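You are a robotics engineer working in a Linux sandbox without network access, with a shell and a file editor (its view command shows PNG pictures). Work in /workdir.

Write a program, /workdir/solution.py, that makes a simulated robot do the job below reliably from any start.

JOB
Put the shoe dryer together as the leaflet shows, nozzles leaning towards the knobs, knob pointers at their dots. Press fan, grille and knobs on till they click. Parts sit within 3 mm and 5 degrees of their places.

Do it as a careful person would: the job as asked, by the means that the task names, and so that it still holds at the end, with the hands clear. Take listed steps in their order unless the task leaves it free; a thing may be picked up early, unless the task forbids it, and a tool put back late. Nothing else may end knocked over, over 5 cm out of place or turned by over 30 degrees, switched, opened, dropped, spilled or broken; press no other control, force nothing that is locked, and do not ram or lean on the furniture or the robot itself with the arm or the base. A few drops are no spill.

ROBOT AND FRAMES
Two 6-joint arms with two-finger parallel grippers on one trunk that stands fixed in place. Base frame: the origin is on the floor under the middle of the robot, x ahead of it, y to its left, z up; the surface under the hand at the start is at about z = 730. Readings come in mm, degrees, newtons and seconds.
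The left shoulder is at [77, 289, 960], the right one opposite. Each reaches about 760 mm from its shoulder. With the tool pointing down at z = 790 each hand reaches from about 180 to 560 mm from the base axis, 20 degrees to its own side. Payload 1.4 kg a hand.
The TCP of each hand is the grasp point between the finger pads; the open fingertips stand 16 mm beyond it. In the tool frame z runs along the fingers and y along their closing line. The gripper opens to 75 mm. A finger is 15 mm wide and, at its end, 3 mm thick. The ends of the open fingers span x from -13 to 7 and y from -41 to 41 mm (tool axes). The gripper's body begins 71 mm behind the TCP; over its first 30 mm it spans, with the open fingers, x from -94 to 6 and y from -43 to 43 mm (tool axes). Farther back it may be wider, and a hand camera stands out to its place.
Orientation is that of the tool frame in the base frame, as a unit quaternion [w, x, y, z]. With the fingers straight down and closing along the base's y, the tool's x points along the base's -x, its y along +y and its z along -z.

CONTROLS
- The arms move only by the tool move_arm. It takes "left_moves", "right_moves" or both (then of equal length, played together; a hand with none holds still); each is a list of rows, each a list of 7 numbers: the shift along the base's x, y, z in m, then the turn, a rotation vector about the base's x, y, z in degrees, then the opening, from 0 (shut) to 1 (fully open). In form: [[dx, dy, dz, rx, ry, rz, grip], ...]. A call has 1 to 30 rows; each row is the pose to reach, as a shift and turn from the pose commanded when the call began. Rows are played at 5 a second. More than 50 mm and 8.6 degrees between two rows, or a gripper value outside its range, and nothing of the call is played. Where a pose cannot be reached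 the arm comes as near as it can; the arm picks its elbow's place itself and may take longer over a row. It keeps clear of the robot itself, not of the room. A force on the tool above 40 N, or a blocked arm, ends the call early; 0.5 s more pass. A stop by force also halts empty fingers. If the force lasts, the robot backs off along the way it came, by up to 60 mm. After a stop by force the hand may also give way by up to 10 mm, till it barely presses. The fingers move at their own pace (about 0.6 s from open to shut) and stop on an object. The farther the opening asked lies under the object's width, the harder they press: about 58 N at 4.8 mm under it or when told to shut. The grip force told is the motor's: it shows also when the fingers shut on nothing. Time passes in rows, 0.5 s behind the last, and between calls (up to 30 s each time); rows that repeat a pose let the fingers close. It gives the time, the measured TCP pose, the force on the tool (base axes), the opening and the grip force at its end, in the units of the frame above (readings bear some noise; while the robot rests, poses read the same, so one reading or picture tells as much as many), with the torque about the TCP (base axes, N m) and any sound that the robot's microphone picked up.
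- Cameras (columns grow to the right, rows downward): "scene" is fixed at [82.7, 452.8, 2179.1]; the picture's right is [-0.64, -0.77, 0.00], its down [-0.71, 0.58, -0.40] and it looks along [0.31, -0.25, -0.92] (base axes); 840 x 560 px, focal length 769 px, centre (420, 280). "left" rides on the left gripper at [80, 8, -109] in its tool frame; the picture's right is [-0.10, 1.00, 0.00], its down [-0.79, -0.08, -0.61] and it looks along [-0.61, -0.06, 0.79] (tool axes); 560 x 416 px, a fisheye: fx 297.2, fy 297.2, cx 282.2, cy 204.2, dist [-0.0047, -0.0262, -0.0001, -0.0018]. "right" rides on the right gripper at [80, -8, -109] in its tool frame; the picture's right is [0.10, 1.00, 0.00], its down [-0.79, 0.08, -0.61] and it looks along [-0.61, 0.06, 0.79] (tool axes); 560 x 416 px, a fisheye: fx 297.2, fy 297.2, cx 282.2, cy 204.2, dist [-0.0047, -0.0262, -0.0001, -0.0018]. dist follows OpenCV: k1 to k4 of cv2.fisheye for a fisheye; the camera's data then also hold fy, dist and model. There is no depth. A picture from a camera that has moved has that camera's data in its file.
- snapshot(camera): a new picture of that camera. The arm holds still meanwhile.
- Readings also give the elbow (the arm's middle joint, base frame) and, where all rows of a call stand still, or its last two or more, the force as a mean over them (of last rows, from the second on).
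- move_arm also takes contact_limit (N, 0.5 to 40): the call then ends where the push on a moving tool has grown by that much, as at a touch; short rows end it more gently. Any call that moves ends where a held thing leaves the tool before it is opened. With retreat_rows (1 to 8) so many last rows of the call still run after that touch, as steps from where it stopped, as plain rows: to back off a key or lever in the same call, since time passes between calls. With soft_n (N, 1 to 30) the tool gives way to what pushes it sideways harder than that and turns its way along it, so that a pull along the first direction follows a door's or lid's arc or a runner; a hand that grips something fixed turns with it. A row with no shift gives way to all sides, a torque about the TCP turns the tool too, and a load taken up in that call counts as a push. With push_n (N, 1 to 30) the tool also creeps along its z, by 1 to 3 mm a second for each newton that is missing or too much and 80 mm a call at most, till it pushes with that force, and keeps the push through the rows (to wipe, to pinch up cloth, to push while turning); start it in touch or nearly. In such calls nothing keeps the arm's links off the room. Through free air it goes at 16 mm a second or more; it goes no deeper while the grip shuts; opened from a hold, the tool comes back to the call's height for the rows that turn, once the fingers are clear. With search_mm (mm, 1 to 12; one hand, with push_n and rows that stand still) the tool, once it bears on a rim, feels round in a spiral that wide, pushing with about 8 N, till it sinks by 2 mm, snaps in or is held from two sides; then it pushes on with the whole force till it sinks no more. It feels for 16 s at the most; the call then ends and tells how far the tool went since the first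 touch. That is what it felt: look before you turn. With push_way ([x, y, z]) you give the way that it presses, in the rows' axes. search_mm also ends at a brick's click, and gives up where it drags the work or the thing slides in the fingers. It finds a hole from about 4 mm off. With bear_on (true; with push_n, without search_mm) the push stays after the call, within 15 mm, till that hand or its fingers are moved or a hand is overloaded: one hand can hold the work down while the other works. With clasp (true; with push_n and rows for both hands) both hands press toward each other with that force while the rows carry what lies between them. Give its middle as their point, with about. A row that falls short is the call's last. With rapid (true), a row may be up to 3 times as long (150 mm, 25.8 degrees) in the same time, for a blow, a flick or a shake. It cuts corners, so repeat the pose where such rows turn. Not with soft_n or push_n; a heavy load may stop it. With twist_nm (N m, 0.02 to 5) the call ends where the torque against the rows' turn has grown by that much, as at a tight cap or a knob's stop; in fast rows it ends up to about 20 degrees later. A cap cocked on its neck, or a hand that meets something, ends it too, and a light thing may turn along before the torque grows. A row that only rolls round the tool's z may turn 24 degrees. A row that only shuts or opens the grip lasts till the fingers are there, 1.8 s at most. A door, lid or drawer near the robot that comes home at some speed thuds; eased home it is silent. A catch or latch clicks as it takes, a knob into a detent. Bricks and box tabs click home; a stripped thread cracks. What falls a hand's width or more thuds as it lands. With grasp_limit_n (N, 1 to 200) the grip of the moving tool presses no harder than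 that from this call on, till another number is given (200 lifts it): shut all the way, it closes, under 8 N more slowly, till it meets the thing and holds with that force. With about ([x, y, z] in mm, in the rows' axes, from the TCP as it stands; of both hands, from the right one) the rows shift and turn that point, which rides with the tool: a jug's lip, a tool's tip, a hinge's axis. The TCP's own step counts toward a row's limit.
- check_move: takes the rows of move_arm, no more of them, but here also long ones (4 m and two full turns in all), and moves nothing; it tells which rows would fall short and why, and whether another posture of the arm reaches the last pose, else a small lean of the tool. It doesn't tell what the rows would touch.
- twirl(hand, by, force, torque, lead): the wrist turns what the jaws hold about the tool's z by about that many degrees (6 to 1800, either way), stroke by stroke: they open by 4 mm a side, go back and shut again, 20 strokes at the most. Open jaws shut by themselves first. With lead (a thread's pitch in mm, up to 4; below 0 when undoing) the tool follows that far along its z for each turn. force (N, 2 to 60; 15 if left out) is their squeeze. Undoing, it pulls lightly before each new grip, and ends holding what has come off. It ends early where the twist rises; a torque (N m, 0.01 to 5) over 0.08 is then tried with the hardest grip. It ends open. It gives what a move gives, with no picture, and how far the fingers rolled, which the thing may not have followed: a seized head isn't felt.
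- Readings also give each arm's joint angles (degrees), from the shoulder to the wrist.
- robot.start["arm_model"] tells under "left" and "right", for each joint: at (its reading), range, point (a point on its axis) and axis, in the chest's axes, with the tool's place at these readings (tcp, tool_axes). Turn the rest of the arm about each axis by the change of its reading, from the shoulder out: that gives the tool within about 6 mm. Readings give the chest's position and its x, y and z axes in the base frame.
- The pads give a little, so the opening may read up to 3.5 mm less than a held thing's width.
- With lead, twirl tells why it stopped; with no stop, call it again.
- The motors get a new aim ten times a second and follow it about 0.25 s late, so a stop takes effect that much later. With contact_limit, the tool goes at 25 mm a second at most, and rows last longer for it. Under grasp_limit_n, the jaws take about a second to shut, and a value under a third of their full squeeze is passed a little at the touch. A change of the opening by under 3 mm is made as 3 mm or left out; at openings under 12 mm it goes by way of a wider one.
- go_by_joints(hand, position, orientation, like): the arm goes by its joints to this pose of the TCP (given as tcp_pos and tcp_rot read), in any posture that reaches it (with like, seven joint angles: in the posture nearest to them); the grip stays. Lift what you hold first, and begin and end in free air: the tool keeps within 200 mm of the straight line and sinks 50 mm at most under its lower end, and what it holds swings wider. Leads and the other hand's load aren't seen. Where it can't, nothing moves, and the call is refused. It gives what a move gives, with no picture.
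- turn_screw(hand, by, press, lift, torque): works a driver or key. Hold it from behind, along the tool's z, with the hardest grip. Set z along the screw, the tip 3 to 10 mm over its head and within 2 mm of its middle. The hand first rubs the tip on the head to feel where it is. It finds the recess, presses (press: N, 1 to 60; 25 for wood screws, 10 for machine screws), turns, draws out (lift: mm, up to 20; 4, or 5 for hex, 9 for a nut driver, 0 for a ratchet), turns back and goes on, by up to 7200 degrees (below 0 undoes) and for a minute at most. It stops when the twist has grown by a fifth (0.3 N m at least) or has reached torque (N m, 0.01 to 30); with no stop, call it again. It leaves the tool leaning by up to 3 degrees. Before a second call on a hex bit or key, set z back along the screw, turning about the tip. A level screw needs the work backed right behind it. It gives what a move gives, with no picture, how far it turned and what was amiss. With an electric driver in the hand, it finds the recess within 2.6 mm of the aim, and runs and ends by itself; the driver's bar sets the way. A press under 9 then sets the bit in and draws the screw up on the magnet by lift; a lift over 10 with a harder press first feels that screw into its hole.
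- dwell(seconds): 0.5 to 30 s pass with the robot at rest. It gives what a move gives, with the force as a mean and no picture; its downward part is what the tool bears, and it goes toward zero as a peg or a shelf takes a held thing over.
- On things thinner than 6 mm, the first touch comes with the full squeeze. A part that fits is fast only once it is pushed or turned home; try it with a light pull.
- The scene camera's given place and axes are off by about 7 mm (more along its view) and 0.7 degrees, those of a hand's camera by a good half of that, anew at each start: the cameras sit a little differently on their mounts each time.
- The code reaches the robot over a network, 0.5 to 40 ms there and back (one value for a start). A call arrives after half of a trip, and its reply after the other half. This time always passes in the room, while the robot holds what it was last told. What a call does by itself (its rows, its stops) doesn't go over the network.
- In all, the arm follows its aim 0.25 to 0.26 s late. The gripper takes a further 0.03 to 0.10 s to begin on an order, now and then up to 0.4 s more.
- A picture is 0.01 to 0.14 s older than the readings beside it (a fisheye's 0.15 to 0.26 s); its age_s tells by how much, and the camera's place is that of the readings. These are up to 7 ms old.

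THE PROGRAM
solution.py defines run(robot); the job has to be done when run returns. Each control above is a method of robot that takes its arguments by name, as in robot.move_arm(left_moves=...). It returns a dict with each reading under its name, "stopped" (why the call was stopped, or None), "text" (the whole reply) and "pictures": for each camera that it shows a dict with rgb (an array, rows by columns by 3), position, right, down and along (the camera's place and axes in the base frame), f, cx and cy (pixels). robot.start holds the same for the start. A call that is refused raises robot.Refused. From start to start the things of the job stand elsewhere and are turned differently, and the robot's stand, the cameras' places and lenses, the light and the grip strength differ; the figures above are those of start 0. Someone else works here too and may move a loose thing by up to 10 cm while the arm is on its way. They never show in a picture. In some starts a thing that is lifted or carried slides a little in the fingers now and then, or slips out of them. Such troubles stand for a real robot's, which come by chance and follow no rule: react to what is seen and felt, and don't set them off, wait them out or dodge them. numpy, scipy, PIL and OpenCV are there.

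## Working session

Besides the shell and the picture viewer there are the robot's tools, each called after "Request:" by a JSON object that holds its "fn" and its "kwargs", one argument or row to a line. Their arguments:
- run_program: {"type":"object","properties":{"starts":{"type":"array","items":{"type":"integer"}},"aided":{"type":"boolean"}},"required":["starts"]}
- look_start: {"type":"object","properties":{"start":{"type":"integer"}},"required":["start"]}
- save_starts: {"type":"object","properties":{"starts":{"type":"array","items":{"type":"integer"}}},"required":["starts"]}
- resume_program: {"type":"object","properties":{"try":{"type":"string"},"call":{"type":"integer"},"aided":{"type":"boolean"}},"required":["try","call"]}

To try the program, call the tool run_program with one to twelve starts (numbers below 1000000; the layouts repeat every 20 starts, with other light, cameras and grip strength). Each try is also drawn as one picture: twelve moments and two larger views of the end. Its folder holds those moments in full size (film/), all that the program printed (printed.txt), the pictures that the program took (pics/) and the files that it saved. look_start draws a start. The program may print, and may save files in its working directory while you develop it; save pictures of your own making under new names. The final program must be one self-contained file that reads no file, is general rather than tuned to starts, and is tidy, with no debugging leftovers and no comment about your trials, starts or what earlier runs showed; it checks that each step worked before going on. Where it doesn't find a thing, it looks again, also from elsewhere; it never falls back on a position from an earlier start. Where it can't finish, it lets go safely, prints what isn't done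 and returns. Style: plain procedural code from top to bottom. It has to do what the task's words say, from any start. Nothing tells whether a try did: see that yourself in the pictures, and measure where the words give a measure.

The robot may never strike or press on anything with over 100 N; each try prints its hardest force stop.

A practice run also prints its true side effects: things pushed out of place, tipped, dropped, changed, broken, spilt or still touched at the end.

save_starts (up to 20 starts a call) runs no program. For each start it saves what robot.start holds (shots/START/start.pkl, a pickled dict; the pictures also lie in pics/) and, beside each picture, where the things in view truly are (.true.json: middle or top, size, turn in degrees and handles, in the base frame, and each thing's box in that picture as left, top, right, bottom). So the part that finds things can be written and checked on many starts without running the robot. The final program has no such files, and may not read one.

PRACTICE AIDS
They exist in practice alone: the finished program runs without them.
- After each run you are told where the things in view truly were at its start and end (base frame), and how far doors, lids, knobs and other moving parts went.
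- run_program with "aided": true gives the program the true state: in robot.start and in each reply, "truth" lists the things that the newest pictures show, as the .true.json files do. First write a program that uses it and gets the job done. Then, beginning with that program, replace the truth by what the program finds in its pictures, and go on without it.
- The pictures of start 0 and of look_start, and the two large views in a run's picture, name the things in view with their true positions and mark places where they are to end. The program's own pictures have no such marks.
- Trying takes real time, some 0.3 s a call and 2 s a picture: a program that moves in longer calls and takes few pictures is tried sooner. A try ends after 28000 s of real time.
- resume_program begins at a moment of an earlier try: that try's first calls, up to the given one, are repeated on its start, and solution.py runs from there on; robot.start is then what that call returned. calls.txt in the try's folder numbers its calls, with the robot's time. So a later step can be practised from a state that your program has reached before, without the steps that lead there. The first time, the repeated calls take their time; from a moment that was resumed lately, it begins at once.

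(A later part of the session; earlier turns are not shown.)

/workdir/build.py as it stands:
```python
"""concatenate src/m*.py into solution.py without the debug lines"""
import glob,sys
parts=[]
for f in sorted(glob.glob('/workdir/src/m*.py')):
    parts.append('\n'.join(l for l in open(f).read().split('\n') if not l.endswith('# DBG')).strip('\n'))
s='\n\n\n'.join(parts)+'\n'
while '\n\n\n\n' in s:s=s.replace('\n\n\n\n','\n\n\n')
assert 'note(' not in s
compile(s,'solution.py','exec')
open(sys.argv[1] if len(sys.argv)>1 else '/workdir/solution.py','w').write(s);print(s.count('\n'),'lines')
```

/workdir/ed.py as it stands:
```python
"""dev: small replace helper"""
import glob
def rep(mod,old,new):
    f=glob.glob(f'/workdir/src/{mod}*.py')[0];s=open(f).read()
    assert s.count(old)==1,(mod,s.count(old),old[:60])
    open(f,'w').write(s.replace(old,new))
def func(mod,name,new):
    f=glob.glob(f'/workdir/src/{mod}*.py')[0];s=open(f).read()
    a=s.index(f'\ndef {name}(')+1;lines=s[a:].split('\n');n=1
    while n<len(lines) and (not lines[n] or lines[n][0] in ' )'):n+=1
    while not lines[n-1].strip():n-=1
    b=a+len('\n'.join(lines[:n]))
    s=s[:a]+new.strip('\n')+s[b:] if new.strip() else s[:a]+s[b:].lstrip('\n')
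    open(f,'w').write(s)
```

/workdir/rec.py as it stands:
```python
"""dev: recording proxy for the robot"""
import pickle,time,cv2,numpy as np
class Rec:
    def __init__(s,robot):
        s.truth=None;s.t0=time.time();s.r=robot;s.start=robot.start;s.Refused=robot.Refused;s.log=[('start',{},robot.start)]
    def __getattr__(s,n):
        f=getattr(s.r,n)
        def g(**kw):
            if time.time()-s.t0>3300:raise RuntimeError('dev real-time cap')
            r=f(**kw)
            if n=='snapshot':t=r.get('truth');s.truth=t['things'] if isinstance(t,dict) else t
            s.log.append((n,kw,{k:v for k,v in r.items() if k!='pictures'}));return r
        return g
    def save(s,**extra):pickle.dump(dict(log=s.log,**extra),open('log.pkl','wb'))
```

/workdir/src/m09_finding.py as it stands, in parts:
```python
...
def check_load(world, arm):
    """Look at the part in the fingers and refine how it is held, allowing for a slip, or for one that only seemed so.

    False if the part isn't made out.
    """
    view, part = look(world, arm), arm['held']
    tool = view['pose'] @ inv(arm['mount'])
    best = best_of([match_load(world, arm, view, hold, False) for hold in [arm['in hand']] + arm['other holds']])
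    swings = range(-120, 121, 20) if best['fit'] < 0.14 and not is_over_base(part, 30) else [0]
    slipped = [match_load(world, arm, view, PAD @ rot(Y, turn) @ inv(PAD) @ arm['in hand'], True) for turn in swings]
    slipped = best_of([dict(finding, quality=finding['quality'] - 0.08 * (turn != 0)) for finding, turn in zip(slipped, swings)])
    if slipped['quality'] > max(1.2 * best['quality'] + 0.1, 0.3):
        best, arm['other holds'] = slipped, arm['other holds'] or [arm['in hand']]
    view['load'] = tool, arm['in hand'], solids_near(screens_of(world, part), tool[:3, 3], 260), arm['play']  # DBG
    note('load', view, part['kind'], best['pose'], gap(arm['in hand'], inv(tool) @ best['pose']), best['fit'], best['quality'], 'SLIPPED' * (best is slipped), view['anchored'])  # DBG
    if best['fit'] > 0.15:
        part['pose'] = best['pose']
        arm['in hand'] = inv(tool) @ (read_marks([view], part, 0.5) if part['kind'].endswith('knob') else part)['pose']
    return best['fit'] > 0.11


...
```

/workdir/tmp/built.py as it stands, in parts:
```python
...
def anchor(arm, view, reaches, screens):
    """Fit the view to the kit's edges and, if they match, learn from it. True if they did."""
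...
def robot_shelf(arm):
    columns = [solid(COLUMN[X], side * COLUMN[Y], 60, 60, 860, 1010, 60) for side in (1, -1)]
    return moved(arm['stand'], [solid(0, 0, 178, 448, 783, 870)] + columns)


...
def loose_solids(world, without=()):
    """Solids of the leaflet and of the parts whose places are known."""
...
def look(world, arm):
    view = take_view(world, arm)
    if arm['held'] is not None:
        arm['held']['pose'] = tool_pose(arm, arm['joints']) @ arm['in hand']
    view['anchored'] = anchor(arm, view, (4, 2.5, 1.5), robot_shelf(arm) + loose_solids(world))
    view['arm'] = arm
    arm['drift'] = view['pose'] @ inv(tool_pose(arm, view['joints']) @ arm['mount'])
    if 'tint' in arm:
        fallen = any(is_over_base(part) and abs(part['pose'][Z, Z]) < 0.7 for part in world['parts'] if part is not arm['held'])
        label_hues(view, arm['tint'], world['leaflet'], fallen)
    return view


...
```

```bash
cd /workdir && cat > unused.py <<'EOF'
import ast,re,sys,collections
s=open(sys.argv[1]).read();t=ast.parse(s)
loads=collections.Counter(n.id for n in ast.walk(t) if isinstance(n,ast.Name) and isinstance(n.ctx,ast.Load))
for n in t.body:
    names=[]
    if isinstance(n,ast.FunctionDef):names=[n.name]
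    elif isinstance(n,ast.Assign):names=[m.id for tg in n.targets for m in ast.walk(tg) if isinstance(m,ast.Name)]
    elif isinstance(n,(ast.Import,ast.ImportFrom)):names=[a.asname or a.name for a in n.names]
    for k in names:
        if not loads[k]:print('unused global',k)
for f in ast.walk(t):
    if isinstance(f,ast.FunctionDef):
        ld={n.id for n in ast.walk(f) if isinstance(n,ast.Name) and isinstance(n.ctx,ast.Load)}
        st={n.id for n in ast.walk(f) if isinstance(n,ast.Name) and isinstance(n.ctx,ast.Store)}|{a.arg for a in f.args.args}
        for k in st-ld-{'_'}:print('unused local',f.name,k)
keys=collections.Counter(n.value for n in ast.walk(t) if isinstance(n,ast.Constant) and isinstance(n.value,str) and len(n.value)<22)
print([k for k,c in keys.items() if c==1])
print(max(len(l) for l in s.split('\n')))
EOF
python3 unused.py tmp/built.py; cat src/m07_seeing.py
```

```text
['left', 'heard: (.*)', 'anchored', 'ni,nij->nj', 'position', 'out of reach', '_joint angles', '_tcp_rot', '_gripper_width', 'down', 'along', 'A move was refused:', 'ij', 'awkward', 'Not fitted: ', '_mean force', 'f', 'fy', 'cx', 'cy', '_tcp_pos', '_ft_force', ', ', '_moves', 'constant']
133
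# ---------------------------------------------------------------- finding the parts

WOOD_TINT = np.array([1.19, 1, 0.74])
HUE_SECTORS = {TEAL: (160, 207, 0.36), GREEN: (213, 264, 0.45), YELLOW: (271, 287, 0.32), ORANGE: (300, 329, 0.58),
               RED: (330, 380, 0.35), BLUE: (95, 155, 0.22)}
MAT = solid(166, -172, 44, 203, TABLE, TABLE + 1)
LEAFLET_WIDTH, LEAFLET_HEIGHT, LEAFLET_LEAN = 420, 297, 27.5
CELL = 4.0
SURE_ENOUGH, BEYOND_DOUBT = 0.45, 0.72
WHOLE_TABLE = np.array([[-310, -590, TABLE - 3], [350, 610, 70]])


def corners_of(body):
    signs = np.array([[x, y, z] for x in (-1, 0, 1) for y in (-1, -0.5, 0, 0.5, 1) for z in (-1, 1)])
    return carry(body[0], signs * body[1])


def covered_by(view, solids):
    """Which pixels show one of the solids."""
    image = np.zeros(view['open'].shape, np.uint8)
    for body in solids:
        fill_hull(image, project(view, corners_of(body)))
    return image > 0


def board_colours(view):
    points = np.array([[x, y, BOARD] for x in range(-190, 121, 15) for y in range(-380, 381, 15)])
    pixels = project(view, points[~hidden(view['pose'][:3, 3], points, FIXTURES, 3)])
    colours = sample(view['rgb'], pixels)
    return colours[(sample(view['open'], pixels) > 0.99) & (colours.max(1) < 240)]


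def label_hues(view, tint, papers, on_base=False):
    """Give each pixel its hue class.

    On the mat, the papers and the base, unless a part is looked for there, only dark grey counts as grey.
    """
    rgb = cv2.GaussianBlur(view['rgb'], (0, 0), 0.7) * (WOOD_TINT / tint).astype(np.float32) + 6
    redness, blueness = np.log(rgb[..., 0] / rgb[..., 1]), np.log(rgb[..., 2] / rgb[..., 1])
    strength, angle = np.hypot(redness, blueness), (np.degrees(np.arctan2(blueness, redness)) - 60) % 360 + 60
    warmth = 0.5 * redness - 0.85 * blueness
    neutral = (redness > -0.085) & (warmth < 0.17) & (strength < 0.25)
    ground = ~neutral & (strength < 0.45) & (view['open'] > 0)
    usual = rgb[..., 1][ground] if ground.sum() > 500 else rgb[..., 1]
    light = rgb[..., 1] / np.median(usual[usual > 0.27 * np.percentile(usual, 95)])
    hues = np.full(light.shape, GROUND_HUE, np.uint8)
    hues[covered_by(view, FIXTURES) | ((light < 0.45) & (redness < 0)) | (view['rgb'][..., 0] > 245)] = UNSURE
    tinged = np.interp(light, [0.25, 0.35, 0.5, 0.7, 1], [0.47, 0.39, 0.27, 0.21, 0.17])
    hues[neutral | ((warmth < tinged) & (strength < tinged + 0.05) & (redness > -0.085))] = GREY
    hues[neutral & (light > 1.5)] = WHITE
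    for surface, share in [([BASE], 0.8 if on_base else 0.35), ([MAT], 0.65), (papers, 0.7)]:
        area = covered_by(view, surface) & (hues == GREY)
        lit = covered_by(view, surface) & neutral & (view['open'] > 0)
        if lit.any():
            hues[area & (light > share * np.percentile(light[lit], 70))] = UNSURE
    for hue, (first, last, least) in HUE_SECTORS.items():
        hues[(angle > first) & (angle < last) & (strength > least)] = hue
    rims = cv2.morphologyEx((hues == YELLOW).astype(np.uint8), cv2.MORPH_CLOSE, np.ones((5, 5), np.uint8))
    for outline in cv2.findContours(rims, cv2.RETR_EXTERNAL, cv2.CHAIN_APPROX_SIMPLE)[0]:
        cv2.fillConvexPoly(rims, cv2.convexHull(outline), 1)
    hues[(rims > 0) & (hues <= GREY)] = YELLOW
    view['hues'], view['light'], view['pale'] = hues, light, (neutral & (light > 0.9)).astype(np.float32)


def hues_at(view, points, screens):
    """The hue class that the view shows for each point, -1 where it doesn't show the point."""
    height, width = view['open'].shape
    column, row = np.clip(np.rint(project(view, points)), 0, [width - 1, height - 1]).astype(int).T
    hues = np.where(view['open'][row, column] > 0, view['hues'][row, column].astype(np.int8), -1)
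    shown = np.flatnonzero(hues >= 0)
    hues[shown[hidden(view['pose'][:3, 3], points[shown], screens)]] = -1
    return hues


def count_votes(views, points, screens):
    """How many views show each hue class at each point."""
    votes = np.zeros((BLUE + 2, len(points)), np.uint8)
    for view in views:
        votes[hues_at(view, points, screens), np.arange(len(points))] += 1
    return votes[:-1]


def support(votes, hue):
    """From -1 to 1: how well the votes agree that there is a thing of this hue."""
    votes = votes.astype(np.float32)
    against = votes[GROUND_HUE] + votes[WHITE] + 0.15 * (votes[UNSURE:].sum(0) - votes[hue])
    return (votes[hue] - against) / (votes[hue] + against + 1)


def climb(score, poses, spreads, random, tries=120):
    """The best pose found by shaking the best of the given ones by ever smaller (6-number) spreads."""
    for wobble in spreads:
        best = poses[np.argsort(-score(poses))[:6]]
        poses = best[random.integers(len(best), size=tries)]
        steps = random.normal(0, 1, (tries, 6)) * wobble
        poses[:, :3, :3] = Rotation.from_rotvec(steps[:, 3:], degrees=True).as_matrix() @ poses[:, :3, :3]
        poses[:, :3, 3] += steps[:, :3]
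        poses = np.concatenate([best, poses])
    scores = score(poses)
    return poses[scores.argmax()], scores.max()


def find_leaflet(views, random):
    """Solids of the leaflet's card and its strut; none if no view shows it."""
    lean, half = rot(Y, LEAFLET_LEAN), LEAFLET_WIDTH / 2
    border = [(y, z, 0, out) for y in np.linspace(-half + 20, half - 20, 9) for z, out in ((0, -1), (LEAFLET_HEIGHT, 1))]
    border += [(side * half, z, side, 0) for side in (-1, 1) for z in np.linspace(15, LEAFLET_HEIGHT - 15, 8)]
    border = np.array(border)
    points = [carry(lean, np.column_stack([0 * border[:, 0], border[:, :2] + way * border[:, 2:]]))
              for way in (-5, -40, 5, 25)]
    points, signs = np.vstack(points), np.repeat([1, 1, -1, -1], len(border))

    def score(poses):
        total = np.zeros(len(poses))
        for view in views:
            pixels = project(view, carry(poses, points))
            total += ((sample(view['pale'], pixels) - 0.5) * sample(view['open'], pixels)) @ signs
        return total

    x, y, yaw = np.mgrid[130:341:30, -450:481:30, -24:25:8].reshape(3, -1)
    pose, merit = climb(score, shift(x, y, TABLE) @ rot(Z, yaw), np.outer([12, 8, 5, 3, 2, 1], [1, 1, 0, 0, 0, 0.3]), random)
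    card = moved(pose @ lean, [solid(2, 0, 3, half + 1, 0, LEAFLET_HEIGHT)])
    strut = moved(pose @ shift(x=181) @ rot(Y, -20), [solid(0, 0, 4, half - 5, 0, 215)])
    return card + strut if merit > 40 else []


def edge_evidence(view, shape, pose, reach, screens):
    """Find the shape's outline in a view: its points, their pixel offsets and slopes, and which were found."""
    eye = carry(inv(pose), view['pose'][:3, 3])
    edges, marks = shape['edges'], shape['marks']
    facing = [np.sum((eye - edges[:, :3]) * edges[:, k:k + 3], 1) for k in (6, 9)]
    outline = facing[0] * facing[1] < 0
    edges = edges[outline, :6] * np.where(facing[1][outline, None] > 0, [1, 1, 1, -1, -1, -1], 1)
    edges = edges[~hidden(eye, edges[:, :3], shape['solids'], -0.7)]
    if shape['hue'] == GREY:
        edges = edges[carry(pose, edges[:, :3])[:, Z] > TABLE + 6]
    rays, light, dark = unit(eye - marks[:, :3]), marks[:, 6:9], marks[:, 9:]
    shaded = ((light - dark) @ pose[Z, :3] > 0.6) | np.all(light == dark, 1)
    marks = marks[shaded & (np.sum(rays * light, 1) > 0.3) & (np.sum(rays * dark, 1) > 0.3), :6]
    is_mark = np.repeat([False, True], [len(edges), len(marks)])
    points = carry(pose, np.vstack([edges, marks])[:, :3])
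    pixels, normals, slopes = edge_geometry(view, points, np.vstack([edges, marks])[:, 3:] @ pose[:3, :3].T)
    shown = (sample(view['open'], pixels) > 0.99) & ~hidden(view['pose'][:3, 3], points, screens, 0.5)
    points, pixels, normals, slopes, is_mark = (a[shown] for a in (points, pixels, normals, slopes, is_mark))
    offsets = np.arange(-reach - 2.25, reach + 2.3, 0.5)
    line = pixels[:, None] + offsets[:, None] * normals[:, None]
    colours = sample(view['rgb'], line)
    column, row = np.moveaxis(np.clip(np.rint(line), 0, np.array(view['open'].shape[::-1]) - 1).astype(int), -1, 0)
    hues = view['hues'][row, column]
    own = uniform_filter1d((hues == shape['hue']) + 0.4 * (hues == UNSURE), 3, axis=1)
    step, middle = colours[:, 5:-2] - colours[:, 2:-5], (offsets[7:] + offsets[:-7]) / 2
    level = colours[:, 5:-2].mean(2) + colours[:, 2:-5].mean(2) + 40
    tinting = norm(step - step.mean(2, keepdims=True), axis=2)
    contrast = np.where(is_mark[:, None], np.maximum(step.sum(2), 0) / 2, np.hypot(norm(step, axis=2), 2 * tinting))
    border = np.where(is_mark[:, None], 0.7 * own[:, :-7], own[:, :-7] * (1.25 - own[:, 7:]) + 0.05)
    found, merit = best_peak(contrast, middle, border * np.exp(-0.5 * (middle / reach) ** 2) / level)
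    telling = np.where(is_mark, 1, 1 - 0.6 * own[:, -4:].mean(1))
    return points, found, slopes, merit > 0.03, np.maximum(telling, merit > 0.03)


def fit_shape(views, shape, pose, reaches, screens, prior, expected):
    """Move the pose till the shape's outline lies on the pictures' edges; also gives information and fit."""
    pivot = shift(*shape['middle'])
    pose, expected = pose @ pivot, expected @ pivot
    for reach in reaches:
        evidence = [edge_evidence(view, shape, pose @ inv(pivot), reach, screens) for view in views]
        points, offsets, slopes, found, telling = (np.concatenate(column) for column in zip(*evidence))
        rows = motion_rows(points[found], slopes[found], pose[:3, 3])
        step, information = robust_step(rows, offsets[found], 0.25 + reach / 5, prior, gap(pose, expected))
        pose = nudge(pose, step)
    fit = np.sum(np.exp(-0.5 * ((offsets[found] - rows @ step) / 0.6) ** 2)) / (telling.sum() + 20)
    return pose @ inv(pivot), information, fit


def look_alikes(kind):
    """Moves that take a part into poses that look much the same."""
    middle = shift(*SHAPES[kind]['middle'])
    flips = [np.eye(4), rot(Y, 180)]
    if kind.endswith('duct'):
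        flips += [rot(Z, 90), rot(Z, 90) @ rot(Y, 180)]
    elif kind == 'cartridge':
        flips = [np.eye(4), rot(Y, 90)]
    elif kind.endswith('knob'):
        flips += [rot(Z, yaw) @ rot(Y, 90) for yaw in (0, 90, 180, 270)]
    elif kind == 'nozzle':
        flips = [np.eye(4), rot(Y, -28) @ rot(X, 180) @ rot(Y, 28)]
    return [middle @ flip @ inv(middle) for flip in flips]


def showing(views, point):
    """The views that have the point in sight, nearest first."""
    near = sorted(views, key=lambda view: norm(view['pose'][:3, 3] - point))
    spots = point + 20 * np.vstack([np.eye(3), -np.eye(3)])
    return [view for view in near if np.sum(hues_at(view, spots, [BASE]) >= 0) > 2]


def solids_near(solids, point, radius):
    return [body for body in solids if distance_to(body, point) < radius]


def wrong_shade(views, shape, pose):
    """How far the part's brightness lies outside of what its kind has; lying, a duct catches more light."""
    points = carry(pose, shape['inside'])
    lights = np.concatenate([sample(view['light'], project(view, points))[hues_at(view, points, []) == shape['hue']]
                             for view in views])
    light = np.median(lights) / (1 + 0.5 * norm(pose[:2, Z])) if len(lights) else 1
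    return min(abs(np.log(light / np.clip(light, *shape['shades']))), 0.6)


def match(views, kind, pose, screens, reaches=(5, 4, 3, 2, 1.5), prior=spread(10, 15), expected=None):
    """Refine a guessed pose, pulled towards the expected one; gives a finding, with a quality from outline and hues."""
    shape = SHAPES[kind]
    screens = around(solids_near(screens, pose[:3, 3], 260), pose[:3, 3])
    pose, information, fit = fit_shape(views, shape, pose, reaches, screens, prior, pose if expected is None else expected)
    points = carry(pose, np.vstack([shape['inside'], shape['outside']]))
    inside, outside = support(count_votes(views, points, screens), shape['hue']).reshape(2, -1)
    quality = fit + 0.5 * inside.mean() - 0.5 * np.maximum(outside, 0).mean()
    return {'kind': kind, 'pose': pose, 'information': information, 'fit': fit, 'quality': quality, 'pointer seen': 0}


def judge(views, kind, pose, screens, reaches=(5, 4, 3, 2, 1.5)):
    """As match, with the quality lessened if the part has the wrong shade, floats or sticks in something."""
    finding, shape = match(views, kind, pose, screens, reaches), SHAPES[kind]
    points = carry(finding['pose'], shape['inside'])
    near = GROUND + solids_near(screens, points[0], 180)
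    heights = [distance_to(body, points).min() for body in near]
    misplaced = max(-min(heights[:2]), 0) + min(max(min(heights) - 6, 0), 10)
    within = np.any([distance_to(body, points) < 0 for body in near if body[1][Z] != (HOLDER_TOP - BOARD) / 2], 0)
    crowded = np.mean(within & np.all([distance_to(hole, points) > 0 for hole in HOLES], 0))
    finding['quality'] -= 0.04 * misplaced + 1.5 * max(crowded - 0.25, 0) + wrong_shade(views, shape, finding['pose'])
    return finding


def best_of(findings):
    return max(findings, key=lambda finding: finding['quality'])


def pointer_slant(view, pose):
    """The small angle from the pose's x axis to the pointer that lies along it, by a line through the pointer's middle."""
    along, across, angle = np.arange(2, 9.6, 0.25), np.arange(-2.6, 2.65, 0.1), 0
    strip = np.stack(np.broadcast_arrays(along[:, None], across, KNOB_OUTLINE[1][1]), -1)
    for _ in range(3):
        white = sample(view['rgb'].min(2), project(view, carry(pose, strip)))
        white -= np.linspace(white[:, :3].mean(1), white[:, -3:].mean(1), len(across)).T
        bar = np.maximum(white - white.max(1, keepdims=True) / 4, 1e-9)
        middles = bar @ across / bar.sum(1)
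        slope = np.median(middles[16:] - middles[:-16]) / (along[16] - along[0])
        turn = np.degrees(np.arctan(slope))
        pose, angle = pose @ shift(y=np.median(middles - slope * along)) @ rot(Z, turn), angle + turn
    return angle


def pointer_turn(views, kind, pose):
    """By how much the white pointer on a knob is turned from the pose's x axis, and how clearly it shows (0: not at all)."""
    angles, along, across = np.arange(-180, 180, 1.0), np.arange(2.0, 9.5), np.arange(-3.5, 3.6, 0.25)
    strip = np.stack(np.broadcast_arrays(along[:, None], across, KNOB_OUTLINE[1][1]), -1).reshape(-1, 3)
    points = carry(pose @ rot(Z, angles), strip).reshape(len(angles), len(along), len(across), 3)
    total, weighed, clearness = np.zeros(len(angles)), [], 0
    for view in views:
        eye = carry(inv(pose), view['pose'][:3, 3]) - strip[0]
        if unit(eye)[Z] < 0.3:
            continue
        pixels = project(view, points)
        white = uniform_filter1d(np.log(sample(view['rgb'].min(2), pixels) + 8), 7, axis=2)
        own = sample(np.float32(view['hues'] == SHAPES[kind]['hue']) + np.float32(view['hues'] == UNSURE) / 2, pixels)
        flanked = np.maximum((own[..., :-18] * own[..., 18:]).mean(1, keepdims=True) ** 0.25, 0.7)
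        bar = (white[..., 9:-9] - (white[..., :-18] + white[..., 18:]) / 2) * flanked
        shows = np.minimum(bar, 1.3 * np.median(bar, 1, keepdims=True)).mean(1).max(1)
        if shows.max() > np.clip(4 * np.percentile(shows, 75), 0.05, 0.15):
            weighed.append((unit(eye)[Z] / norm(eye) ** 3, view))
            total, clearness = total + weighed[-1][0] * shows, max(clearness, shows.max())
    if not weighed:
        return 0, 0
    best = angles[total.argmax()]
    peak = np.maximum(total - 0.75 * total.max(), 0) * (np.abs((angles - best + 180) % 360 - 180) < 30)
    turn = np.degrees(np.angle(peak @ np.exp(1j * np.radians(angles))))
    slant = pointer_slant(max(weighed, key=lambda pair: pair[0])[1], pose @ rot(Z, turn))
    return turn + 0.85 * slant * (abs(slant) < 8), clearness


def vents_are_low(views, pose):
    """Whether a cartridge's dark vents lie towards the bottom of this pose; standing, it is taken to be upright."""
    if abs(pose[Z, Z]) > 0.8:
        return pose[Z, Z] > 0
    x, z = np.meshgrid([-15.5, -8, 0, 8, 15.5], np.r_[6:20, 25:39])
    lead = 0
    for view in views:
        eye = carry(inv(pose), view['pose'][:3, 3])
        points = carry(pose, np.stack([x, 0 * x + np.copysign(6, eye[Y]), z], -1))
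        if np.mean(hues_at(view, points.reshape(-1, 3), [BASE]) == GREEN) > 0.7:
            darkness = np.log(sample(view['rgb'][..., 1], project(view, points)) + 8) @ [3, -2, -2, -2, 3]
            lead += (darkness[:14].mean() - darkness[14:].mean()) * abs(eye[Y]) / norm(eye) ** 2
    return lead >= 0


def read_marks(views, part, trust=1.0):
    """Turn a part's pose to agree with its pointer or its vents."""
    if part['kind'] == 'cartridge' and not vents_are_low(views, part['pose']):
        part['pose'] = part['pose'] @ shift(z=44) @ rot(Y, 180)
    turn, clearness = pointer_turn(views, part['kind'], part['pose']) if part['kind'].endswith('knob') else (0, 0)
    if clearness > (part['pointer seen'] / 2 if abs(turn) > 30 else 0):
        part['pose'] = part['pose'] @ rot(Z, trust * turn if abs(turn) < 6 and part['pointer seen'] else turn)
        part['pointer seen'] = max(clearness, part['pointer seen'] if abs(turn) <= 30 else 0)
    return part


def settled(kind, pose):
    """The pose laid level on its nearest side and put down on the table or the board."""
    middle = pose @ shift(*SHAPES[kind]['middle'])
    axis = middle[:3, np.abs(middle[Z, :3]).argmax()]
    axis = axis * np.sign(axis[Z])
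    middle = nudge(middle, np.concatenate([[0, 0, 0], unit(np.cross(axis, UP)) * angle_between(axis, UP)]))
    pose = middle @ shift(*-SHAPES[kind]['middle'])
    points = carry(pose, SHAPES[kind]['edges'][:, :3])
    return shift(z=-min(distance_to(body, points + 100 * UP).min() - 100 for body in GROUND)) @ pose


def best_reading(views, guesses, screens, random):
    """The best finding near the guesses (kind, pose); while it is doubtful, its neighbours are tried too."""
    findings = [judge(views, kind, pose @ flip, screens) for kind, pose in guesses for flip in look_alikes(kind)]
    for turn in range(24):
        best = best_of(findings)
        if not 0.1 + 0.012 * turn < best['quality'] < 1 - 0.008 * turn:
            break
        kind = random.choice([best['kind']] + [kind for kind, _ in guesses if kind.endswith('duct')])
        middle = best['pose'] @ shift(*SHAPES[best['kind']]['middle'])
        middle = nudge(middle, random.normal(0, [2, 2, 2, 6, 6, 6]))
        if kind.endswith('duct'):
            middle = middle @ shift(z=random.choice([-12, 0, 12])) @ rot(Z, random.normal(0, 25))
        flips = look_alikes(kind)
        pose = middle @ shift(*-SHAPES[kind]['middle']) @ flips[turn % len(flips)]
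        findings.append(judge(views, kind, settled(kind, pose) if turn // 4 % 2 == 0 else pose, screens))
    best = best_of(findings)
    return read_marks(views, judge(views, best['kind'], best['pose'], screens, (3, 2, 1.5)))


def search_field(field, corner, kind, seed, random):
    """The pose near the seed at which a part of this kind best fills a grid of support values."""
    shape = SHAPES[kind]
    points = np.vstack([shape['inside'], shape['outside'][::2]]) - shape['middle']
    weights = np.repeat([1, -0.7], [len(shape['inside']), len(points) - len(shape['inside'])]) / len(shape['inside'])

    def score(poses):
        cells = np.clip(((carry(poses, points) - corner) / CELL + 0.5).astype(int), 0, np.array(field.shape) - 1)
        return field[cells[..., X], cells[..., Y], cells[..., Z]] @ weights

    guesses = []
    for _ in range(3):
        poses = shift(*(seed + random.normal(0, 6, (1500, 3))).T)
        poses[:, :3, :3] = Rotation.random(len(poses), random_state=random).as_matrix()
        poses[:100, :3, :3] = rot(Z, random.uniform(0, 360, 100))[:, :3, :3]
        guesses.append(climb(score, poses, np.outer([8, 6, 5, 4, 3, 2, 1.5, 1], [1, 1, 1, 2, 2, 2]), random, 200))
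    pose, merit = max(guesses, key=lambda guess: guess[1])
    return pose @ shift(*-shape['middle']), merit


def find_parts(views, wanted, region, known, random):
    """Findings, best first, of the wanted kinds {kind: count} in a box region, beside the known solids."""
    corner = region[0]
    grid = np.stack(np.meshgrid(*(np.arange(low, high, CELL) for low, high in region.T), indexing='ij'), -1)
    floor = count_votes(views, grid[:, :, 0].reshape(-1, 3), [BASE]).reshape(-1, *grid.shape[:2])
    table = cv2.erode((floor[GROUND_HUE] > floor[GREY] + floor[WHITE]).astype(np.uint8), None)
    fill_hull(table, np.argwhere(table | (distance_to(GROUND[1], grid[:, :, 0]) < 0))[:, ::-1].copy())
    free = np.repeat(cv2.dilate(table, None, iterations=5)[..., None] > 0, grid.shape[2], 2)

    def clear_out(solids, margin):
        for body in solids:
            extent = (carry(body[0], body[1] * np.array(list(np.ndindex(2, 2, 2))) * 2 - body[1]) - corner) / CELL
            block = tuple(slice(max(int(a) - 2, 0), max(int(b) + 4, 0)) for a, b in zip(extent.min(0), extent.max(0)))
            free[block] &= distance_to(body, grid[block]) > margin

    free &= np.pad(np.ones(np.array(free.shape) - 2, bool), 1)
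    clear_out([GROUND[1], BASE] + known, 0)
    votes = count_votes(views, grid[free], [BASE] + [body for body in known if norm(body[1]) > 150])
    counted, findings, screens = free.copy(), [], FIXTURES + known
    for hue in dict.fromkeys(SHAPES[kind]['hue'] for kind in wanted):
        kinds = [kind for kind in wanted if SHAPES[kind]['hue'] == hue]
        field = np.full(free.shape, -1, np.float32)
        field[counted] = support(votes, hue)
        seeds = sum(weight * gaussian_filter(np.maximum(field, 0), width, mode='constant', truncate=2.5)
                    for weight, width in ((1.25, 1.6), (-1.25, 7)))
        for _ in range(2 * sum(wanted[kind] for kind in kinds) + 10):
            seed = grid[np.unravel_index(np.argmax(seeds * free), seeds.shape)]
            sure = [finding['kind'] for finding in findings if finding['quality'] > BEYOND_DOUBT]
            if np.max(seeds * free) < 0.2 or all(sure.count(kind) >= wanted[kind] for kind in kinds):
                break
            near = showing(views, seed)[:9]
            guesses = [(kind, search_field(np.where(free, field, -0.5), corner, kind, seed, random)[0]) for kind in kinds]
            best = best_reading(near, guesses, screens, random)
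            if best['quality'] > SURE_ENOUGH:
                findings.append(best)
                screens = screens + moved(best['pose'], SHAPES[best['kind']]['solids'])
                clear_out(moved(best['pose'], SHAPES[best['kind']]['solids']), 2)
                for body in moved(best['pose'], SHAPES[best['kind']]['solids']):
                    near = np.nonzero(seeds > 0.15)
                    seeds[near] *= distance_to(body, grid[near]) > 12
            near = np.nonzero(seeds > 0.15)
            seeds[near] *= norm(grid[near] - seed, axis=1) > 30
    return sorted(findings, key=lambda finding: -finding['quality'])
```

```bash
cd /workdir && grep -n "anchored" src/*.py *.py | cut -c1-160; cat > tmp/e72.py <<'EOF'
from ed import *
rep('m06',"    view['anchored'] = anchor(arm, view, (4, 2.5, 1.5), robot_shelf(arm) + loose_solids(world))\n","    anchor(arm, view, (4, 2.5, 1.5), robot_shelf(arm) + loose_solids(world))\n")
rep('m09',"'SLIPPED' * (best is slipped), view['anchored'])","'SLIPPED' * (best is slipped), 1)")
EOF
PYTHONPATH=. python3 tmp/e72.py; sleep 100; tail -2 tmp/dry_a.txt | cut -c1-400; cat stub.py; cat full_run.py
```

```text
src/m06_travel.py:223:    view['anchored'] = anchor(arm, view, (4, 2.5, 1.5), robot_shelf(arm) + loose_solids(world))
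src/m09_finding.py:236:    note('load', view, part['kind'], best['pose'], gap(arm['in hand'], inv(tool) @ best['pose']), best['fit'], best['quality'], 'SLIPPED'
e2.py:118:    note('load', view, kind, best['pose'], gap(arm['in hand'], inv(tool) @ best['pose'])[[0, 1, 2, 4]], best['fit'], best['quality'], 'slip', slipped[
t61.py:6:tag,kind,pose,v=T[93];v=full_view(v);a=arm_of(v);label_hues(v,a['tint'],w['leaflet']);v['anchored']=True
t62.py:7:    tag,kind,pose,v=T[93];v=full_view(v);a=arm_of(v);label_hues(v,a['tint'],w['leaflet'],share);v['anchored']=True
7 [449.  91.] EARLY sh:l/120> fa:r du:r gr:l ca:l ca:l he:l ti:l lo:l lo:l lo:l lo:l sh:l sh:r/50 no:l no:r/105> no:l> no:r> no:l> no:r no:l no:l   90
8 [399.  41.] EARLY sh:l/115> fa:l du:r gr:l ca:l ca:l he:r ti:r lo:l lo:l/120> lo:r/50 lo:l lo:l/115> lo:r sh:l sh:r/65 no:rs14> no:r/65> no:l/55 no:r no:r no:r   71
import sys;sys.path.insert(0,"/workdir")
from full_run import run
import sys,traceback
sys.path.insert(0,'/workdir')
import dev
from dev import *
from rec import Rec
def run(robot):
    r=Rec(robot);made=[]
    orig=dev.new_world
    def nw(rb):
        w=orig(rb);w['t0']=time.time();made.append(w);CUR.append(w);return w
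    dev.new_world=nw;dev.TIME_ALLOWED=3200
    try:dev.run(r)
    except Exception:print(traceback.format_exc()[-700:])
    finally:
        save_tiles();r.save();w=made[0];print(len(r.log),'calls',round(time.time()-w['t0']),'s')
        pickle.dump({k:v for k,v in w.items() if k!='robot'},open('world.pkl','wb'))
```

```bash
cd /workdir && sleep 45; tail -1 tmp/dry_a.txt | cut -c1-400; ps aux | grep t39 | wc -l; python3 build.py && cp solution.py tmp/built_032.py && rm -rf tmp/src_backup9 && cp -r src tmp/src_backup9
```

```text
8 [399.  41.] EARLY sh:l/115> fa:l du:r gr:l ca:l ca:l he:r ti:r lo:l lo:l/120> lo:r/50 lo:l lo:l/115> lo:r sh:l sh:r/65 no:rs14> no:r/65> no:l/55 no:r no:r no:r   71
2
2482 lines
```

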